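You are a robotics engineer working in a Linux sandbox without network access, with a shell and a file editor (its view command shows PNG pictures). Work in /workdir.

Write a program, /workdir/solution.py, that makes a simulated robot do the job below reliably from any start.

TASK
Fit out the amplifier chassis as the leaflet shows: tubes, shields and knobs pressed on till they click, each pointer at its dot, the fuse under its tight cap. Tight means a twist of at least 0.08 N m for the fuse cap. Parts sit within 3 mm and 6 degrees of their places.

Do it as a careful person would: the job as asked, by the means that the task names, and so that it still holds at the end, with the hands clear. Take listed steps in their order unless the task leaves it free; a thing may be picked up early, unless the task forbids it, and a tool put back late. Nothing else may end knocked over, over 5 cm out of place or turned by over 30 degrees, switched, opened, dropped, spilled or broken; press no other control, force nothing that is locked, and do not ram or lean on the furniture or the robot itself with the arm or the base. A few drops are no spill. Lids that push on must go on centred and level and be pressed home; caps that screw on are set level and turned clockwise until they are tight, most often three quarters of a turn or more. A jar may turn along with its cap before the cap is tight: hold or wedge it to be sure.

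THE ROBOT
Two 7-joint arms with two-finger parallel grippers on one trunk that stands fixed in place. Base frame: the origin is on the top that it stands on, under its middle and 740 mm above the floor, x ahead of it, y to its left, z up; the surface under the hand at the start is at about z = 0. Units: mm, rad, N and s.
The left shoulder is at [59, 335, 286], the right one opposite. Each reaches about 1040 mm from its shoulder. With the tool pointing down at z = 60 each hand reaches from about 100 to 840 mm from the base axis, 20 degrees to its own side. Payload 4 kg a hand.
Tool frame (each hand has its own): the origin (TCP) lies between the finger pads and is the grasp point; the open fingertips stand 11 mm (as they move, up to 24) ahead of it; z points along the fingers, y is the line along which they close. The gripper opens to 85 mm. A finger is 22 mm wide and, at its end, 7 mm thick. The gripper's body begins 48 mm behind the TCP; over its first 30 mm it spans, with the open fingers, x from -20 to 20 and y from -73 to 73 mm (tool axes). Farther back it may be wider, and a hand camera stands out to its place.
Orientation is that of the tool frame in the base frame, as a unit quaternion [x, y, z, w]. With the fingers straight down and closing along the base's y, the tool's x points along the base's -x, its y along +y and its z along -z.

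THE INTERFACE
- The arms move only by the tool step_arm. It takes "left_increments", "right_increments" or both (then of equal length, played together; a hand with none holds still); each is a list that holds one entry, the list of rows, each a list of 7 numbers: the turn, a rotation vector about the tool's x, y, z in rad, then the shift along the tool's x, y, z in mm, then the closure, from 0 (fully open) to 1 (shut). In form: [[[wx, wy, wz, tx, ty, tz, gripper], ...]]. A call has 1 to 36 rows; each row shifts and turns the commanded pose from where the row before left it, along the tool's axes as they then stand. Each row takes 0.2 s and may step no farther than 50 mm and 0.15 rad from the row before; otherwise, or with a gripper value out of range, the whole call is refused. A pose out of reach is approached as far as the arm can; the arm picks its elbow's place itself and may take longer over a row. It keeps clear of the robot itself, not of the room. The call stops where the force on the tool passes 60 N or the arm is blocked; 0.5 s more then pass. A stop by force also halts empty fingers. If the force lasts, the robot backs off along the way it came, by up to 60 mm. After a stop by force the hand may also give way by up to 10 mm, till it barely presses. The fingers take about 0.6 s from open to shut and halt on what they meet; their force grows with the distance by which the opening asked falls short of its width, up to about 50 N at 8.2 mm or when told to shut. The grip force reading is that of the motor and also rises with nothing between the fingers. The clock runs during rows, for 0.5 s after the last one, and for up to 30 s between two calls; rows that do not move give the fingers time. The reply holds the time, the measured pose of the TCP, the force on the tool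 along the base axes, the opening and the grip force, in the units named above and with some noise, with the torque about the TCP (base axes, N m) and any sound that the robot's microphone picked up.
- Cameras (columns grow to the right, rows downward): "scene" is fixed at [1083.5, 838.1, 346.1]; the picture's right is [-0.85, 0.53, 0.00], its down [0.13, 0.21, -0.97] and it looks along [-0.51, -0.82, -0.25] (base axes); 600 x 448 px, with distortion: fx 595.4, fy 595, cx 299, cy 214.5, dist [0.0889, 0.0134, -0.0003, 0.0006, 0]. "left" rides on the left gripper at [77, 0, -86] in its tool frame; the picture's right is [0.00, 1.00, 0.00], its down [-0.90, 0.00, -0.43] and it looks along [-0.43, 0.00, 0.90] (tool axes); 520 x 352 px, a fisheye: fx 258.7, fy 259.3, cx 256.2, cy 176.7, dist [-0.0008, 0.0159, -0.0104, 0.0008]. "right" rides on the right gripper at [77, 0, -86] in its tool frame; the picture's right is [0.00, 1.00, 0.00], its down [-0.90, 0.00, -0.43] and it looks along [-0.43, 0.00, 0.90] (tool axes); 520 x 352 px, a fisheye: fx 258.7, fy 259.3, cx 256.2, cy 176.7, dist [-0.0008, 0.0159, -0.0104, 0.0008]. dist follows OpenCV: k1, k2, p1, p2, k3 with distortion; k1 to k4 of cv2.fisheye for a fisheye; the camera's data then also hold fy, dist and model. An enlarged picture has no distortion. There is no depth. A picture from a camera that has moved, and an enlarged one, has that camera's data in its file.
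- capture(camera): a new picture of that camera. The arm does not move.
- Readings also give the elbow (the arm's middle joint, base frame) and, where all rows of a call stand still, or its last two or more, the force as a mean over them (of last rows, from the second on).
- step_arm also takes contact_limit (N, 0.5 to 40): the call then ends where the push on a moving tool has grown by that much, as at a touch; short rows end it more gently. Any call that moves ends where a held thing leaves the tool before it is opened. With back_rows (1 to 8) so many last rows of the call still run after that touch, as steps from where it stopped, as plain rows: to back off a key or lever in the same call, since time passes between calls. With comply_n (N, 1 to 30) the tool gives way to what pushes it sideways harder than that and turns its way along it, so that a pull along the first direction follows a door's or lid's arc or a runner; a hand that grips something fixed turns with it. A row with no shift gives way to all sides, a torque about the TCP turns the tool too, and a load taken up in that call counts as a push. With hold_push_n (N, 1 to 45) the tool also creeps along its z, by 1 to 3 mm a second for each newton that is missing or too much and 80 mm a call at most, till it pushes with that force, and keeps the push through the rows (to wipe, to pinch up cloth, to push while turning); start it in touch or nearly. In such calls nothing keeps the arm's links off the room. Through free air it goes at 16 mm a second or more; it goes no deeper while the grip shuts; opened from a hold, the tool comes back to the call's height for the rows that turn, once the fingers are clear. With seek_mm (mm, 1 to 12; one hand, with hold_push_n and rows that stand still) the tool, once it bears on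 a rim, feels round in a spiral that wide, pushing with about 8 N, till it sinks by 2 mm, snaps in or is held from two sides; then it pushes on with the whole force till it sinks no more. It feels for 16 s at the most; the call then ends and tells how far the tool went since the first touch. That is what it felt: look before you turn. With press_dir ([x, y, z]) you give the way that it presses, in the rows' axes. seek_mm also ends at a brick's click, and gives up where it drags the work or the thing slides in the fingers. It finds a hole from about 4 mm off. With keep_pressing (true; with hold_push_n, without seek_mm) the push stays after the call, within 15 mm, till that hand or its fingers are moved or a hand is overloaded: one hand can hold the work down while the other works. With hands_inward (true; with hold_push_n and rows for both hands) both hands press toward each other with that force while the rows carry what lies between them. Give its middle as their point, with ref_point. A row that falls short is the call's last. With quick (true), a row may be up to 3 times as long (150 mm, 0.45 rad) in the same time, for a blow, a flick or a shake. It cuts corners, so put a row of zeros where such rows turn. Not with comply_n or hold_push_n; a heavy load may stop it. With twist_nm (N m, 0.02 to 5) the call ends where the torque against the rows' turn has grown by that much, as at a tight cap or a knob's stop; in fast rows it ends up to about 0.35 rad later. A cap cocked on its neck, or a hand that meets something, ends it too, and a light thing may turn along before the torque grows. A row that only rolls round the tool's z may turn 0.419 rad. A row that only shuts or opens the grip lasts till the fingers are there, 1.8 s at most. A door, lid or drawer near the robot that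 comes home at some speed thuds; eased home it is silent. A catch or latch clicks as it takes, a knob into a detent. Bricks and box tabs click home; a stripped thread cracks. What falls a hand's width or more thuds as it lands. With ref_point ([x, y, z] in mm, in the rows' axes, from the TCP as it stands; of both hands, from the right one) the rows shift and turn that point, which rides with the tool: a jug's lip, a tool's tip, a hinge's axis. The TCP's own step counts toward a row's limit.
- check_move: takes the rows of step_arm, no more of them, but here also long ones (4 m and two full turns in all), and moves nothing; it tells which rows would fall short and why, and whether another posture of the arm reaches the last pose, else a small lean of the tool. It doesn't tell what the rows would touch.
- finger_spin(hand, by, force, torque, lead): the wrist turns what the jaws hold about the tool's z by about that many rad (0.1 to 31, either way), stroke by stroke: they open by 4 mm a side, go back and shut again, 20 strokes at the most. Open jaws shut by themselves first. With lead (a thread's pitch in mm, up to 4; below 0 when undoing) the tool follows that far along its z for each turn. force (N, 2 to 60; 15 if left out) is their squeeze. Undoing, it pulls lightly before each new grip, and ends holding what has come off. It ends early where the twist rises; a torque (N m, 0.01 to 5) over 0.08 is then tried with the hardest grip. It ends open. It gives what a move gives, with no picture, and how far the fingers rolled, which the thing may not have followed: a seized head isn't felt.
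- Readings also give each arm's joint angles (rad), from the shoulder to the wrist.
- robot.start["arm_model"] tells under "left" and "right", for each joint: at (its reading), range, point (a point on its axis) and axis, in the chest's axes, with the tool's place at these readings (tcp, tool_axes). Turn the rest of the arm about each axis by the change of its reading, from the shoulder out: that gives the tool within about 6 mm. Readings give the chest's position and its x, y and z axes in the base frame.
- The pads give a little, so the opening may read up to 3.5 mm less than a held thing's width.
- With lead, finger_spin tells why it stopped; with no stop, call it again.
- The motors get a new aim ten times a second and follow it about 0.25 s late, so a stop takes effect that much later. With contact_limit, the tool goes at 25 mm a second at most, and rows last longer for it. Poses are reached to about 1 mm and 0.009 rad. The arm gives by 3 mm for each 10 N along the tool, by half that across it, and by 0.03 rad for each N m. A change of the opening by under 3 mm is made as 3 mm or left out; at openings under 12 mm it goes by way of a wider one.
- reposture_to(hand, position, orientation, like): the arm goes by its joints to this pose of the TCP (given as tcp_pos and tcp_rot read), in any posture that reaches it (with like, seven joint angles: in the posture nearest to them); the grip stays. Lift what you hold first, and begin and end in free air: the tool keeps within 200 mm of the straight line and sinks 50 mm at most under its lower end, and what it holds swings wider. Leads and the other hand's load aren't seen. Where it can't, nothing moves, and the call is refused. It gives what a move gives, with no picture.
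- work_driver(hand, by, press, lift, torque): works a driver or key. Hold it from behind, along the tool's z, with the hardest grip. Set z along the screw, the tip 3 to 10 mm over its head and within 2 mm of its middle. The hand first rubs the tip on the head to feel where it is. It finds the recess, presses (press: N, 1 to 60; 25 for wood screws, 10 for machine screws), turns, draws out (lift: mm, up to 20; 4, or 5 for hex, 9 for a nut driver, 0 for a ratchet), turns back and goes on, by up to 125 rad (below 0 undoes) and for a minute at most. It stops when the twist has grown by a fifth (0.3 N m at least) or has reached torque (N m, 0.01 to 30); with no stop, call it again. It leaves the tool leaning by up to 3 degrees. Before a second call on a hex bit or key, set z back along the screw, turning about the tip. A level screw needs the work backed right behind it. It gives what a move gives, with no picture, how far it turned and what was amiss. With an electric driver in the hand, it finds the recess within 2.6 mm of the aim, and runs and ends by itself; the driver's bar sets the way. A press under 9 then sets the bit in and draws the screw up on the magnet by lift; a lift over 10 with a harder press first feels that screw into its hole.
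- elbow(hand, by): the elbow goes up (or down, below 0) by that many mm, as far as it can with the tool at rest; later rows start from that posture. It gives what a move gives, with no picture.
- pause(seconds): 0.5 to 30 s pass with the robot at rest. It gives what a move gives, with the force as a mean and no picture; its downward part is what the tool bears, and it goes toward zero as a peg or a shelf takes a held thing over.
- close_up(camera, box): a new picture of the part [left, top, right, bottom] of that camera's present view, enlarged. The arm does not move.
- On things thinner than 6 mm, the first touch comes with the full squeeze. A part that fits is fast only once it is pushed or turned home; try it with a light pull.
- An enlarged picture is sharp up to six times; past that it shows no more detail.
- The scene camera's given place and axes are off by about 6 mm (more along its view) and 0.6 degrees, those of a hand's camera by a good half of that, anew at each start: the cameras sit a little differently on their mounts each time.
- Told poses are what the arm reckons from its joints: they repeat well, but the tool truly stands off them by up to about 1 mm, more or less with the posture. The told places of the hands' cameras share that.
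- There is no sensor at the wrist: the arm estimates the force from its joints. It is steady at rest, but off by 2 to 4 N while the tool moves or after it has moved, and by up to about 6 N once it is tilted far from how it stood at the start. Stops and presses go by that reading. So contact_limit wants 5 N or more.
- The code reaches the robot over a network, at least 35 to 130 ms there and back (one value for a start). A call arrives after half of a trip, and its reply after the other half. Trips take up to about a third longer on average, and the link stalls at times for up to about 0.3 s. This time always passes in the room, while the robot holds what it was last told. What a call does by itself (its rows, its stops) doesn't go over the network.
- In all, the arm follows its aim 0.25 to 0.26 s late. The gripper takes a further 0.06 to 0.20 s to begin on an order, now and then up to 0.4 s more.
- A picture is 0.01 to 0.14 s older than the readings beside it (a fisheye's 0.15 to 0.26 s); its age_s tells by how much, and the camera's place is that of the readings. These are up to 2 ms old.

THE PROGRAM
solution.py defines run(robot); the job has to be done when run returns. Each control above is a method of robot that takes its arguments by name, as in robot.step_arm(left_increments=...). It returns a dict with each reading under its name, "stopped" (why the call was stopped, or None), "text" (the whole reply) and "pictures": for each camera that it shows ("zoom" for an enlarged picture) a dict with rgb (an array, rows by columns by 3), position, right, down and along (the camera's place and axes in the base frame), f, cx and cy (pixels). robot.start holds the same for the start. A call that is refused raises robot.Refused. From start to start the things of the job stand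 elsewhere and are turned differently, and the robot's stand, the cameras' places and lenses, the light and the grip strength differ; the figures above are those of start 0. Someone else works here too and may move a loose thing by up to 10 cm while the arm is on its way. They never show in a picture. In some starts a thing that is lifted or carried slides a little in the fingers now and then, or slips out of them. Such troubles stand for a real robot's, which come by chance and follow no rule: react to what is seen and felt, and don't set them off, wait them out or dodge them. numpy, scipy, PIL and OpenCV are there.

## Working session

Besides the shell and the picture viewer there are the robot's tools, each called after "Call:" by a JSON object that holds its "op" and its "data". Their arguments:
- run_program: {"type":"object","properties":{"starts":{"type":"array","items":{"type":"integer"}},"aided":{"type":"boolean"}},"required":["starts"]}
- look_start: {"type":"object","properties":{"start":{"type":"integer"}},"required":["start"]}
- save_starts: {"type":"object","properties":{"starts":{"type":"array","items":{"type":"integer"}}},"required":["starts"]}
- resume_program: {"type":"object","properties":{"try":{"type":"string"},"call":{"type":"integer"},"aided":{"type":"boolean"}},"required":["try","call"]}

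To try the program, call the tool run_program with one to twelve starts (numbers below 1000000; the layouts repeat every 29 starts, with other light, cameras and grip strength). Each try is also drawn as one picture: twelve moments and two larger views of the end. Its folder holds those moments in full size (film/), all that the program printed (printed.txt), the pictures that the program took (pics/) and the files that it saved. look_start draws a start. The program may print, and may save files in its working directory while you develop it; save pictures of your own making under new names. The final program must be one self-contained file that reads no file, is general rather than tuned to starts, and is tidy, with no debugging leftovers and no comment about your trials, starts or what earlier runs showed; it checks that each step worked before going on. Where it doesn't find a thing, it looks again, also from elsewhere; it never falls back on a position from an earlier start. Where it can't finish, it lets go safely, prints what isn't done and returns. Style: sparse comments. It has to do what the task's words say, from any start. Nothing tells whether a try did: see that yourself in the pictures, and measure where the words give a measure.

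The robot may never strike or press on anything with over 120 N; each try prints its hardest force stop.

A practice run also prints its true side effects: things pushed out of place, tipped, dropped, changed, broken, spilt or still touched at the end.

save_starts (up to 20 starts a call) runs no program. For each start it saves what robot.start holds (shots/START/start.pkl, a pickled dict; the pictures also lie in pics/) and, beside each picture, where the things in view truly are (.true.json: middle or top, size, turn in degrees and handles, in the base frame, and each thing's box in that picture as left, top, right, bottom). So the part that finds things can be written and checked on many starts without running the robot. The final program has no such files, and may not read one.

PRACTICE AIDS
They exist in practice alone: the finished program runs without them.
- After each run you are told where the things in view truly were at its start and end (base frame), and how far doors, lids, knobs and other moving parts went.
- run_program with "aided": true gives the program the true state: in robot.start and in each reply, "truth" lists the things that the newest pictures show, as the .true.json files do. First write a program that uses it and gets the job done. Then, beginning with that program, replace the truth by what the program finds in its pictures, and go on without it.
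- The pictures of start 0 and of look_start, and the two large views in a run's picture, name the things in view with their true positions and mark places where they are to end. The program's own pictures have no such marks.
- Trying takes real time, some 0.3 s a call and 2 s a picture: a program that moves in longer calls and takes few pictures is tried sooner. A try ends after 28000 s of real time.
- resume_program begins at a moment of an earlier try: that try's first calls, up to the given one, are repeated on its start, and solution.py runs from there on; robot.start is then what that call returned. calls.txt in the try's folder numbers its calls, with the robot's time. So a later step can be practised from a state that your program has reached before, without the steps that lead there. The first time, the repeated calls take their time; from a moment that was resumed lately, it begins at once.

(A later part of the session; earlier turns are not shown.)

```bash
cd /workdir && ls && wc -l src/*
```

```text
build.py
core.py
dev
ds
errs.pkl
ev.py
fitch.py
kin.py
lib0.py
mapb.py
mont.py
off.py
ortho.py
pics
runs
shots
shown.py
showv.py
solution.py
src
start0
t1.py
t10.py
t11.py
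t12.py
t13.py
t14.py
t14l.py
t15.py
t2.py
t20.py
t21.py
t22.py
t23.py
t24.py
t25.py
t26.py
t27.py
t3.py
t30.py
t31.py
t32.py
t33.py
t34.py
t35.py
t36.py
t37.py
t38.py
t39.py
t4.py
t40.py
t5.py
t6.py
t7.py
t8.py
t9.py
tab.py
v
  147 src/10_geometry.py
  311 src/20_arm.py
  218 src/30_view.py
   75 src/40_chassis.py
  244 src/45_parts.py
  240 src/50_bench.py
  185 src/60_plan.py
  146 src/70_survey.py
  231 src/80_job.py
 1797 total
```

```bash
cd /workdir && cat src/80_job.py
```

```text
# ---------------------------------------------------------------- the job

@dataclass
class Step:
    """A part, its place on the chassis, and the heights of its foot at first touch and when seated."""
    kind: Kind
    place: tuple
    touch: float
    seated: float
    clicks: bool = True

    @property
    def inside(self):
        """Below this height the foot is past the rim."""
        return self.touch - 2.5 if self.clicks else (self.touch + self.seated) / 2


STEPS = [Step(kind, place, 67.5, 57) for kind, place in zip((RECTIFIER, POWER, POWER), OCTALS)] \
    + [Step(PREAMP, place, 65.5, 58) for place in NOVALS] + [Step(SHIELD, place, 65, 57) for place in NOVALS] \
    + [Step(FUSE, HOLDER, 75, 63, False), Step(CAP, HOLDER, 76, 72, False)] \
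    + [Step(kind, place, 70.5, 58) for kind, place in zip((RED, BLACK, BLACK, CREAM), SHAFTS)]


class Fitter(Scout):
    """Takes the parts and puts them in."""

    def __init__(self, rig):
        super().__init__(rig)
        self.held = self.in_hand = None

    def seat_of(self, step):
        return self.bench.chassis @ placed(*step.place, 180, step.seated)

    def plan(self, part, seat, thorough):
        direct = cheapest(plan_seating(arm, part, seat, self.bench.solids(part)) for arm in self.arms)
        if not thorough or self.bench.in_rack(part) or direct and direct.cost < 24:
            return direct
        shift = plan_shift(self.arms, part, seat, self.bench)
        return shift if shift and (not direct or shift.cost < direct.cost + 8) else direct

    def choose(self, step):
        """The plan for the handiest part of the kind that a close look confirms."""
        def effort(part):
            plan = self.plan(part, seat, False)
            return (plan.cost if plan else 40) + 100 * max(0.45 - part.score, 0)

        seat = self.seat_of(step)
        for part in sorted([part for part in self.bench.loose if part.kind is step.kind], key=effort):
            found = self.inspect(part)
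            if not found and part.score > 0.45:
                self.look_round(part.middle)
                raise Trouble(f'a {step.kind.name} is not where it was')
            if plan := found and self.plan(found, seat, True):
                return plan
        self.search()
        raise Trouble(f'no {step.kind.name} could be taken')

    def take(self, plan):
        arm, part, hold = plan.arm, plan.part, plan.hold
        grasp = part.pose @ hold.tool
        self.use(arm)
        arm.grip(hold.opening)
        arm.travel(grasp + LIFT * UP, self.solids())
        self.confirm(arm, part)
        if not arm.move(grasp + 3 * UP, 10, contact_limit=12):
            arm.shunned.append(grasp)
            raise Trouble(f'the fingers met something over the {part.kind.name}')
        arm.settle(grasp)
        if not hold.width - 4.5 < arm.grip(0) < hold.opening - 5:
            raise Trouble(f'the fingers shut to {arm.gap:.1f} mm on the {part.kind.name}')
        self.bench.loose.remove(part)
        self.held, self.in_hand = plan, centred(arm.pose.inverse() @ part.pose, part.kind, hold)
        arm.rise(LIFT)
        self.check_grip()

    def confirm(self, arm, part):
        """Makes sure that the part under the hand has not been moved."""
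        view = arm.look(part.middle, 70)
        if view.shows(part.balls[0], self.bench.screens).mean() > 0.6:
            seen = fit_part([view], part.kind, part.spot, part.lying, self.bench.screens, (3,), part.floor)
            if seen.score < 0.2 or norm(seen.middle - part.middle) > 7:
                raise Trouble(f'the {part.kind.name} has been moved')

    def gripping(self):
        return self.held.arm.gap > self.held.hold.width - 4.5

    def check_grip(self):
        if not self.gripping():
            raise Trouble(f'the {self.held.part.kind.name} slipped out')

    def load(self):
        """The held part where it is believed to be."""
        return replace(self.held.part, pose=self.held.arm.pose @ self.in_hand)

    def carry(self, goal, height):
        """Brings the held part that high over the goal."""
        arm = self.held.arm
        arm.travel(goal @ self.in_hand.inverse() + height * UP, self.solids(), Part(self.held.part.kind, self.in_hand).balls)
        self.check_grip()

    def let_go(self, pose, parts):
        plan, self.held = self.held, None
        plan.arm.move(Pose(plan.arm.pose.p, plan.arm.aim.R), still=1)
        plan.arm.grip(plan.hold.opening)
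        parts.append(replace(plan.part, pose=pose, score=1.))
        top = pose.p[2] + (2 * plan.part.kind.radius if parts[-1].lying else plan.part.kind.length)
        plan.arm.rise(max(top + 45 - plan.arm.pose.p[2], LIFT))

    def lay_down(self, goal):
        arm, part = self.held.arm, replace(self.held.part, pose=goal)
        self.carry(goal, LIFT)
        if self.bench.in_rack(part):
            self.enter(goal, RACK_TOP, RACK_TOP - 3)
        else:
            arm.move(goal @ self.in_hand.inverse() + 10 * UP, 12)
            arm.move(arm.aim - 13 * UP, 2.5, still=1, contact_limit=7)
        self.check_grip()
        self.let_go(goal, self.bench.loose)

    def enter(self, goal, touch, inside):
        """Gets the foot of the held part past a rim at the height touch, down to the height inside."""
        arm = self.held.arm
        for width in (5, 7, 10):
            if arm.move(goal @ self.in_hand.inverse() + (touch - goal.p[2] + 4) * UP, 10, contact_limit=10):
                arm.settle(arm.aim)
                arm.move(arm.aim - (self.load().pose.p[2] - goal.p[2] + 2) * UP, 2.5, still=1, contact_limit=7)
            self.check_grip()
            if self.load().pose.p[2] < inside or arm.feel_for_hole(width):
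                return True
        return False

    def check_chassis(self, view):
        """Makes sure that the chassis under the hand has not been moved."""
        bench = self.bench
        hiding = chassis_solids(bench.chassis)[1:5] + [solid for part in bench.fitted + [self.load()] for solid in part.solids]
        if view.shows(bench.chassis.apply(CHASSIS_EDGES[0]) + UP, hiding).sum() > 80:
            frame, share = fit_edges(view, bench.chassis, CHASSIS_EDGES, hiding)
            if share < 0.5 or norm(frame.p - bench.chassis.p) > 2.5:
                raise Trouble('the chassis has been moved')

    def press_in(self, step):
        arm, seat, part = self.held.arm, self.held.goal, self.held.part
        self.carry(seat, rise_over(step.kind))
        view = arm.look(seat.p, 130)
        self.check_chassis(view)
        if step.kind in KNOBS:
            self.in_hand = self.in_hand @ placed(0, 0, pointer_turn([view], self.load()))
        heard = len(self.rig.sounds)
        for _ in range(2):
            if not self.enter(seat, step.touch, step.inside):
                part.certainty = -1
                break
            if step.clicks and not self.rig.clicked(heard):
                arm.press(46)
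            self.check_grip()
            if self.rig.clicked(heard) if step.clicks else self.load().pose.p[2] < step.inside:
                return self.let_go(seat, self.bench.fitted)
        arm.rise(rise_over(step.kind))
        raise Trouble(f'the {step.kind.name} would not go in')

    def tighten(self, cap):
        """Turns the cap clockwise about its axis, stroke by stroke, till it resists twice running."""
        arm, hold, sweep = plan_strokes(self.arms, cap, self.bench.solids(cap))
        self.use(arm)
        arm.grip(hold.opening)
        arm.travel(cap.pose @ hold.tool + LIFT * UP, self.solids())
        turned = resisted = 0
        while resisted < 2:
            if turned > 2200:
                raise Trouble('the fuse cap does not get tight')
            axis = cap.pose - min(turned / 360, 3) * UP
            poses = [axis @ placed(0, 0, -angle) @ hold.tool for angle in np.linspace(0, sweep, int(sweep / 6) + 1)]
            if not arm.move(poses[0], 10, contact_limit=12):
                raise Trouble('the fingers met something over the fuse cap')
            arm.settle(poses[0])
            if abs(arm.grip(hold.width - 6) - hold.width) > 4:
                raise Trouble('the fuse cap is not on its holder')
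            free = arm.follow(poses[1:], twist_nm=0.25)
            done = wrap(poses[0].yaw - arm.pose.yaw)
            turned, resisted = turned + done, 0 if free else resisted + 1
            arm.grip(hold.opening)
            arm.follow([pose for pose in poses if wrap(poses[0].yaw - pose.yaw) < done][:0:-1])
        arm.rise(LIFT)

    def recover(self):
        """Gets the hands empty and clear after a step has failed, and looks for what has been dropped."""
        if self.held and self.gripping():
            self.lay_down(self.held.part.pose)
        dropped, self.held = self.held and self.load(), None
        for arm in self.busy:
            if arm.opening == 0:
                arm.grip(float(np.clip(arm.gap + 10, 30, OPEN)))
            if arm.pose.p[2] < 150:
                arm.rise(LIFT)
        if dropped:
            self.look_round(dropped.middle)

    def fit(self, step):
        """Fits a part of the step's kind, by way of a handier place if need be."""
        failed = False
        for _ in range(12):
            try:
                if failed:
                    self.recover()
                failed, plan = False, self.choose(step)
                self.take(plan)
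                if plan.seats:
                    return self.press_in(step)
                self.lay_down(plan.goal)
            except Trouble as trouble:
                print(f'Trying again: {trouble}.')
                failed = True
        raise Trouble(f'the {step.kind.name} could not be fitted')


def run(robot):
    fitter, left = Fitter(Rig(robot)), list(STEPS)
    try:
        fitter.start()
        while left:
            fitter.fit(left[0])
            if left[0].kind is CAP:
                fitter.tighten(fitter.bench.fitted[-1])
            left.pop(0)
        print('All parts are fitted.')
    except Trouble as trouble:
        print(f'Stopped: {trouble}. Not done: {", ".join(step.kind.name for step in left)}.')
    for arm in list(fitter.busy):
        fitter.park(arm)
```

```bash
cd /workdir && cat src/10_geometry.py src/20_arm.py
```

```text
"""Fits out the tube amplifier chassis. Lengths in mm, angles in degrees unless named rad."""
import copy
import itertools
from dataclasses import dataclass, replace
from functools import cache, cached_property

import cv2
import numpy as np
from scipy import ndimage
from scipy.optimize import least_squares
from scipy.spatial.transform import Rotation

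UP = np.array([0., 0., 1.])


class Trouble(Exception):
    """A step did not work out."""


class Refusal(Trouble):
    """The robot would not carry out a call."""


# ---------------------------------------------------------------- geometry

def vec(*values):
    return np.array(values, float)


def norm(v):
    return np.sqrt(np.einsum('...i,...i', v, v))


def unit(v):
    return v / np.maximum(norm(v), 1e-9)[..., None]


def wrap(angle, period=360):
    return (angle + period / 2) % period - period / 2


def turn(axis, angle):
    return Rotation.from_rotvec(np.radians(angle)[..., None] * np.eye(3)['xyz'.index(axis)]).as_matrix()


def heading(v):
    return np.degrees(np.arctan2(v[..., 1], v[..., 0]))


def toward(angle):
    return turn('z', angle)[..., 0]


def lean(azimuth, tilt):
    """Tool axes: fingers down, leaning toward the azimuth; the camera is on top for tilt > 0."""
    return turn('z', azimuth) @ turn('y', -np.asarray(tilt)) @ np.diag([1., -1., -1.])


def grid(*axes):
    return np.stack(np.meshgrid(*axes, indexing='ij'), -1).reshape(-1, len(axes)).astype(float)


@dataclass
class Pose:
    """One frame, or a stack of them."""
    p: np.ndarray
    R: np.ndarray

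    def __matmul__(self, other):
        return Pose(self.p + (self.R @ other.p[..., None])[..., 0], self.R @ other.R)

    def __getitem__(self, index):
        return Pose(self.p[index], self.R[index])

    def __add__(self, shift):
        return Pose(self.p + shift, self.R)

    def __sub__(self, shift):
        return Pose(self.p - shift, self.R)

    def inverse(self):
        back = np.swapaxes(self.R, -1, -2)
        return Pose(-(back @ self.p[..., None])[..., 0], back)

    def apply(self, points):
        return points @ np.swapaxes(self.R, -1, -2) + self.p[..., None, :]

    def at(self, x, y, z):
        return self.p + self.R @ vec(x, y, z)

    @property
    def z(self):
        return self.R[..., 2]

    @property
    def yaw(self):
        return heading(self.R[..., 0])


def placed(x, y, yaw=0., z=0.):
    return Pose(vec(x, y, z), turn('z', yaw))


class Box:
    def __init__(self, frame, xs, ys, zs):
        low, high = np.sort(vec(xs, ys, zs)).T
        self.frame = Pose(frame.at(*(low + high) / 2), frame.R)
        self.half = (high - low) / 2

    def outside(self, local):
        return np.abs(local) - self.half[:, None]

    def distance(self, points):
        d = self.outside(self.frame.R.T @ (points - self.frame.p).reshape(-1, 3).T)
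        return (np.sqrt((np.maximum(d, 0) ** 2).sum(0)) + np.minimum(d.max(0), 0)).reshape(points.shape[:-1])

    def grown(self, margin):
        bigger = copy.copy(self)
        bigger.half = self.half + margin
        return bigger

    def corners(self):
        return self.frame.apply(grid(*[(-h, h) for h in self.half]))


class Rod(Box):
    def __init__(self, frame, radius, zs):
        super().__init__(frame, (-radius, radius), (-radius, radius), zs)

    def outside(self, local):
        return np.array([np.hypot(*local[:2]), np.abs(local[2])]) - self.half[1:, None]


def clearance(centres, radii, solids, cap=20.):
    """Least distance, up to cap, of each set of balls (..., M, 3) from the solids; the bench may be nearer."""
    height = centres[..., 2] - radii
    least = np.minimum(np.minimum(4 * (height - 1.5), height + 7), cap)
    sets = centres.reshape(-1, *centres.shape[-2:])
    low, high = sets.min(0, initial=1e9), sets.max(0, initial=-1e9)
    for solid in solids:
        extent = np.abs(solid.frame.R) @ solid.half
        near = norm(np.maximum(np.maximum(low - solid.frame.p, solid.frame.p - high) - extent, 0)) < radii + cap
        if near.any():
            least[..., near] = np.minimum(least[..., near], solid.distance(centres[..., near, :]) - radii[near])
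    return least.min(-1)


# ---------------------------------------------------------------- arms

UPPER_ARM, FOREARM, HAND_LENGTH, REACH = 421., 314.4, 309.5, 728.
OPEN = 85.


def fingertip(gap):
    """How far the fingertips stand ahead of the TCP."""
    return np.sqrt(57.5 ** 2 - (gap / 2 - 5.7) ** 2) - 33


@cache
def hand_balls(gap):
    """Centres and radii of balls that cover the hand, in tool axes."""
    h, tip = gap / 2, fingertip(gap)
    finger = [(x, h + 3.5, tip - z, 3.5) for x in (-8.3, 0, 8.3) for z in (2.7, 10, 18, 26, 34)]
    finger += [(x, h + 9, tip - z, 4.5) for x in (-4, 4) for z in (10, 20, 30)]
    finger += [(x, h + y, tip - z, 9) for x in (-10, 10) for y, z in ((8, 45), (23, 50))]
    for a in (1 / 3, 2 / 3, 1):
        finger += [(x, (1 - a) * (h + 23) + a * (50 + 0.3 * h), (1 - a) * (tip - 50) - a * (58 + 0.6 * h), 12)
                   for x in (-7, 7)]
        finger += [(x, (1 - a) * (h + 8) + a * 15, (1 - a) * (tip - 45) - a * 75, 11) for x in (-11, 11)]
    finger += [(0, 20, -85, 26), (60, 30, -155, 26)]
    balls = finger + [(x, -y, z, r) for x, y, z, r in finger]
    balls += [(0, 0, -66, 20), (82, 0, -97, 23), (52, 0, -114, 12), (60, 0, -155, 26)]
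    balls += [(x, 0, -112, 30) for x in (-14, 14)] + [(0, 0, -z, 46) for z in (135, 170, 205, 240)]
    balls += [(0, 0, -275, 55), (0, 0, -HAND_LENGTH, 65)]
    balls = np.array(balls)
    return balls[:, :3], balls[:, 3]


class Arm:
    def __init__(self, rig, side):
        self.rig, self.side = rig, side
        start = rig.robot.start
        model, chest = start['arm_model'][side], vec(*start['chest position'])
        self.zero, self.limits = vec(*model['at']), np.abs(model['range'])[:, 1]
        self.points, self.axes = model['point'] + chest, unit(np.array(model['axis']))
        self.tool = Pose(model['tcp'] + chest, Rotation.from_matrix(np.transpose(model['tool_axes'])).as_matrix())
        self.shoulder = vec(*self.points[0, :2], self.points[1, 2])
        self.aim, self.opening = self.pose, OPEN
        self.fisheye = start['pictures'][side]
        self.mount = self.pose.inverse() @ told_pose(self.fisheye)
        self.mount_error, self.bench_colour, self.shunned = np.zeros(6), None, []

    def reading(self, name):
        return np.array(self.rig.reply[f'{self.side}_{name}'], float)

    @property
    def pose(self):
        return Pose(self.reading('tcp_pos'), Rotation.from_quat(self.reading('tcp_rot')).as_matrix())

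    @property
    def gap(self):
        return float(self.reading('finger_gap'))

    @property
    def camera(self):
        return self.mount @ nudge(self.mount_error)

    def azimuth(self, point):
        return heading(point - self.shoulder)

    def forward(self, q):
        """Tool pose, joint points and joint axes at the joint angles q (..., 7) in rad."""
        frame, points, axes = Pose(np.zeros(3), np.eye(3)), [], []
        for point, axis, angle in zip(self.points, self.axes, np.moveaxis(q - self.zero, -1, 0)):
            R = Rotation.from_rotvec(angle[..., None] * axis).as_matrix()
            frame = frame @ Pose(point - R @ point, R)
            points.append(frame.at(*point))
            axes.append(frame.R @ axis)
        return frame @ self.tool, np.stack(points, -2), np.stack(axes, -2)

    def outline(self, tool):
        """Wrist, raised elbow and spare reach for tool poses."""
        wrist = tool.p - HAND_LENGTH * tool.z
        span, along = norm(wrist - self.shoulder), unit(wrist - self.shoulder)
        cos = np.clip((UPPER_ARM ** 2 + span ** 2 - FOREARM ** 2) / (2 * UPPER_ARM * span), -1, 1)[..., None]
        elbow = self.shoulder + UPPER_ARM * (cos * along + np.sqrt(1 - cos ** 2) * unit(UP - along * along[..., 2:]))
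        bend = np.arccos(np.clip((unit(wrist - elbow) * tool.z).sum(-1), -1, 1))
        return wrist, elbow, np.min([REACH - span, span - 320, 300 * (self.limits[5] - 0.12 - bend), 200 * (bend - 0.25)], 0)

    def guess(self, tool):
        wrist, elbow, _ = self.outline(tool)
        upper, q = unit(elbow - self.shoulder), np.zeros(7)
        q[0] = np.radians(self.azimuth(wrist)) * self.axes[0, 2]
        q[1] = np.arctan2(upper @ toward(self.azimuth(wrist)), upper[2])
        q[3] = max(np.arccos(np.clip(upper @ unit(wrist - elbow), -1, 1)), 0.3)
        straight, _, axes = self.forward(q)
        F = np.c_[np.cross(axes[5], axes[4]), axes[5], axes[4]]
        M = F.T @ tool.R @ straight.R.T @ F
        sign = 1 if M[0, 2] > -0.2 * abs(M[1, 2]) else -1
        q[4:] = (np.arctan2(sign * M[1, 2], sign * M[0, 2]), sign * np.arccos(np.clip(M[2, 2], -1, 1)),
                 np.arctan2(sign * M[2, 1], -sign * M[2, 0]) * np.sign(axes[6] @ axes[4]))
        return q

    def solve(self, tool, spare=0.35, near=None):
        """Joint angles for a tool pose with the elbow high and the wrist off its stops, or None."""
        wrist, _, slack = self.outline(tool)
        if slack < 0:
            return None
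        q, along = self.guess(tool) if near is None else near, unit(wrist - self.shoulder)
        for swivel in (0, 20, -20, 35, -35):
            normal = Rotation.from_rotvec(np.radians(swivel) * along).apply(unit(np.cross(UP, along)))
            found = self.converge(q, tool, normal)
            if found is not None and (self.limits - np.abs(found) > [0.2, 0.1, 0.2, 0.1, 0.3, 0.1, spare]).all() \
                    and abs(found[5]) > 0.25 and found[3] > 0.2:
                return found
        return None

    def converge(self, q, tool, normal):
        for _ in range(25):
            now, points, axes = self.forward(q)
            error = np.r_[(tool.p - now.p) / 300, Rotation.from_matrix(tool.R @ now.R.T).as_rotvec(),
                          (points[1] - points[3]) @ normal / 300]
            if norm(error) < 1e-3:
                return wrap(q, 2 * np.pi)
            J = np.r_[np.cross(axes, now.p - points).T / 300, axes.T,
                      [np.cross(axes, points[3] - points) @ normal / 300 * (np.arange(7) < 3)]]
            step = np.linalg.solve(J.T @ J + 1e-5 * np.eye(7), J.T @ error)
            q = q + step / max(1, np.abs(step).max() / 0.4)
        return None

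    def room(self, tool, gap, solids, load=None, joints=None):
        """Clearance of hand, forearm and load (balls in tool axes) at the tool poses."""
        centres, radii = hand_balls(gap)
        if load is not None:
            centres, radii = np.r_[centres, load[0]], np.r_[radii, load[1]]
        wrist, elbow = joints or self.outline(tool)[:2]
        forearm = wrist[..., None, :] + np.linspace(0.15, 1, 7)[:, None] * (elbow - wrist)[..., None, :]
        return clearance(np.concatenate([tool.apply(centres), forearm], -2), np.r_[radii, [65] * 7], solids)

    def follow(self, poses, still=0, **options):
        """Sends the aim through the poses; True if it got to the end."""
        rows, closure = [], float(np.clip(1 - self.opening / OPEN, 0, 1))
        for pose in poses:
            step = self.aim.inverse() @ pose
            rows.append([*Rotation.from_matrix(step.R).as_rotvec().tolist(), *step.p.tolist(), closure])
            self.aim = pose
        rows += [[0.] * 6 + [closure]] * still
        for first in range(0, len(rows), 36):
            reply = self.rig.call('step_arm', **{f'{self.side}_increments': [rows[first:first + 36]]}, **options)
            if reply['stopped'] or 'as far as the arm can' in reply['text']:
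                self.aim = self.pose
                return False
        return True

    def move(self, goal, step=20., still=0, **options):
        start = self.aim
        swing = Rotation.from_matrix(start.R.T @ goal.R).as_rotvec()
        count = int(max(norm(goal.p - start.p) / step, norm(swing) / 0.12)) + 1
        return self.follow([Pose(start.p + a * (goal.p - start.p), start.R @ Rotation.from_rotvec(a * swing).as_matrix())
                            for a in np.arange(1, count + 1) / count], still, **options)

    def settle(self, goal, tolerance=0.4):
        """Moves to the goal and takes up what the joints fall short."""
        self.move(goal, 15, still=1)
        for _ in range(4):
            miss = goal.p - self.pose.p
            if norm(miss[:2]) < tolerance and abs(miss[2]) < 2 * tolerance:
                break
            self.move(self.aim + 0.7 * miss.clip(-3, 3), still=1)

    def press(self, limit):
        """Presses straight down ever harder till it clicks, then eases off; True if it clicked."""
        heard, rest = len(self.rig.sounds), self.reading('contact_force')
        for _ in range(12):
            force = self.reading('contact_force') - rest
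            if self.rig.clicked(heard) or force[2] > limit:
                break
            self.move(self.aim + force * [0.2, 0.2, 0] - 4.5 * UP, 2.5, still=1)
        self.move(Pose(self.pose.p, self.aim.R), 4, still=1)
        return self.rig.clicked(heard)

    def feel_for_hole(self, width):
        """Feels round on a rim; True if the load sank in, else it is lifted clear."""
        if not self.follow([], still=3, hold_push_n=12, seek_mm=width, press_dir=(-UP @ self.aim.R).tolist()):
            return True
        self.aim = self.pose
        self.move(self.aim + 22 * UP, 5, still=1)
        self.reposture(self.pose, self.reading('joint angles'))
        return False

    def rise(self, height):
        """Goes straight up, as far as the reach allows."""
        steps = np.arange(1., height + 1)
        tools = Pose(self.aim.p + steps[:, None] * UP, np.tile(self.aim.R, (len(steps), 1, 1)))
        self.move(self.aim + np.cumprod(self.outline(tools)[2] > -3).sum() * UP, 12, still=1)

    def grip(self, gap):
        self.opening = gap
        self.follow([], still=1)
        return self.gap

    def room_at(self, q, solids, load):
        tool, points, _ = self.forward(q)
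        return self.room(tool, round(self.gap), solids, load, (points[..., 5, :], points[..., 3, :]))

    def swing_is_clear(self, a, b, solids, load):
        q = np.linspace(a, b, int(np.abs(b - a).max() / 0.03) + 3)
        room = self.room_at(q, solids, load)
        leaving, arriving = (room[end] - 2 + 60 * np.abs(q - q[end]).max(1) for end in (0, -1))
        return (room >= np.minimum(np.minimum(leaving, arriving), 18)).all()

    def ladder(self, foot, solids, load):
        """Postures ever higher over a posture, each shifted toward room and reach."""
        tool, rungs, gap = self.forward(foot)[0], [], round(self.gap)
        asides = np.r_[[(0, 0, 0)], *(share * toward(np.arange(0, 360, 30.)) for share in (0.4, 0.9))]
        for height in (20, 30, 40, 50, 60, 70, 80, 80):
            if tool.p[2] > 420:
                break
            tools = Pose(tool.p + height * (UP + asides), np.tile(tool.R, (len(asides), 1, 1)))
            merit = np.minimum(self.room(tools, gap, solids, load), self.outline(tools)[2]) - 3 * norm(asides)
            for index in np.argsort(-merit)[:6]:
                if (q := self.solve(tools[index], 0.2, (rungs or [foot])[-1])) is not None:
                    rungs += [q] * bool(self.room_at(q, solids, load) > 1)
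                    break
            tool = tools[index if q is not None else merit.argmax()]
        return rungs

    def link(self, stops, solids, load):
        """Few clear swings from the first of the postures to the last by way of the others, or None."""
        ways, unreached = [stops[:1]], stops[1:]
        for way in ways:
            for index in reversed(range(len(unreached))):
                if self.swing_is_clear(way[-1], unreached[index], solids, load):
                    ways.append(way + [unreached.pop(index)])
                    if ways[-1][-1] is stops[-1]:
                        return ways[-1]
        return None

    def route(self, goal, solids, load=None, detours=0):
        """Postures that lead to the goal over whatever is in the way, or None."""
        start, end = self.reading('joint angles'), self.solve(goal, 0.2)
        if end is None or self.room_at(end, solids, load) < -1:
            return None
        if self.swing_is_clear(start, end, solids, load):
            return [start, end]
        up, down = ([q, *self.ladder(q, solids, load)] for q in (start, end))
        for rungs in (up, down):
            rungs += [rungs[-1] - raised * np.eye(7)[1] for raised in (0.15, 0.35)]
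        way, stops, chance = self.link(up + down[::-1], solids, load), np.array(up + down), np.random.default_rng(0)
        for spread in (0.08, 0.16, 0.3)[:detours]:
            if not way:
                others = chance.choice(stops, 120) + spread * chance.normal(size=(120, 7)) * [1, 1, 0.3, 1, 1, 1, 1]
                usable = (np.abs(others) < self.limits - 0.15).all(1) & (np.abs(others[:, [3, 5]]) > 0.25).all(1)
                way = self.link(up + [*others[usable & (self.room_at(others, solids, load) > 4)][:50]] + down[::-1], solids, load)
        return way

    def travel(self, goal, solids, load=None, route=None):
        route = route or self.route(goal, solids, load, 3)
        if not route:
            self.shunned.append(goal)
            raise Trouble('no free way for the arm')
        for leg in zip(route, route[1:]):
            self.swing(*leg, goal if leg[1] is route[-1] else None)
        self.follow([], still=1)

    def swing(self, a, b, goal=None):
        way = self.forward(np.linspace(a, b, 21))[0]
        bulge = norm(way.p - np.linspace(way.p[0], way.p[-1], 21)).max()
        if bulge < 150 and way.p[:, 2].min() > way.p[[0, -1], 2].min() - 35:
            try:
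                return self.reposture(goal or way[-1], b)
            except Refusal:
                if np.abs(b - a).max() < 0.3:
                    raise
        self.swing(a, (a + b) / 2)
        self.swing((a + b) / 2, b, goal)

    def reposture(self, goal, like):
        reply = self.rig.call('reposture_to', hand=self.side, position=goal.p.tolist(),
                              orientation=Rotation.from_matrix(goal.R).as_quat().tolist(), like=like.tolist())
        if reply['stopped'] or norm(self.pose.p - goal.p) > 5:
            self.aim = self.pose
            raise Trouble('the arm was held up on its way')
        self.aim = goal

    def look(self, centre=None, radius=None):
        """A picture from this hand: all of it, or enlarged to a ball round the centre."""
        if centre is None:
            return View(self.rig.call('capture', camera=self.side)['pictures'][self.side], self)
        eye = self.pose @ self.camera
        rim = centre + radius * vec((1, 0, 0), (-1, 0, 0), (0, 1, 0), (0, -1, 0)) @ eye.R.T
        pixels = project(self.fisheye, eye, rim)
        size = self.fisheye['rgb'].shape[1::-1]
        low = np.clip(pixels.min(0), 0, np.subtract(size, 40))
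        box = np.r_[low, np.clip(pixels.max(0), low + 40, size)]
        return View(self.rig.call('close_up', camera=self.side, box=box.round().astype(int).tolist())['pictures']['zoom'],
                    self)


class Rig:
    """The robot, its latest readings and what it has heard."""

    def __init__(self, robot):
        self.robot, self.reply, self.sounds = robot, robot.start, []
        self.arms = [Arm(self, 'left'), Arm(self, 'right')]

    def call(self, name, **arguments):
        try:
            reply = getattr(self.robot, name)(**arguments)
        except self.robot.Refused as refusal:
            raise Refusal(f'{name} was refused: {refusal}') from None
        if 'left_tcp_pos' in reply:
            self.reply = reply
        self.sounds += [line for line in reply['text'].splitlines() if line.startswith('heard')]
        return reply

    def clicked(self, since):
        return any('snap' in sound or 'click' in sound for sound in self.sounds[since:])
```

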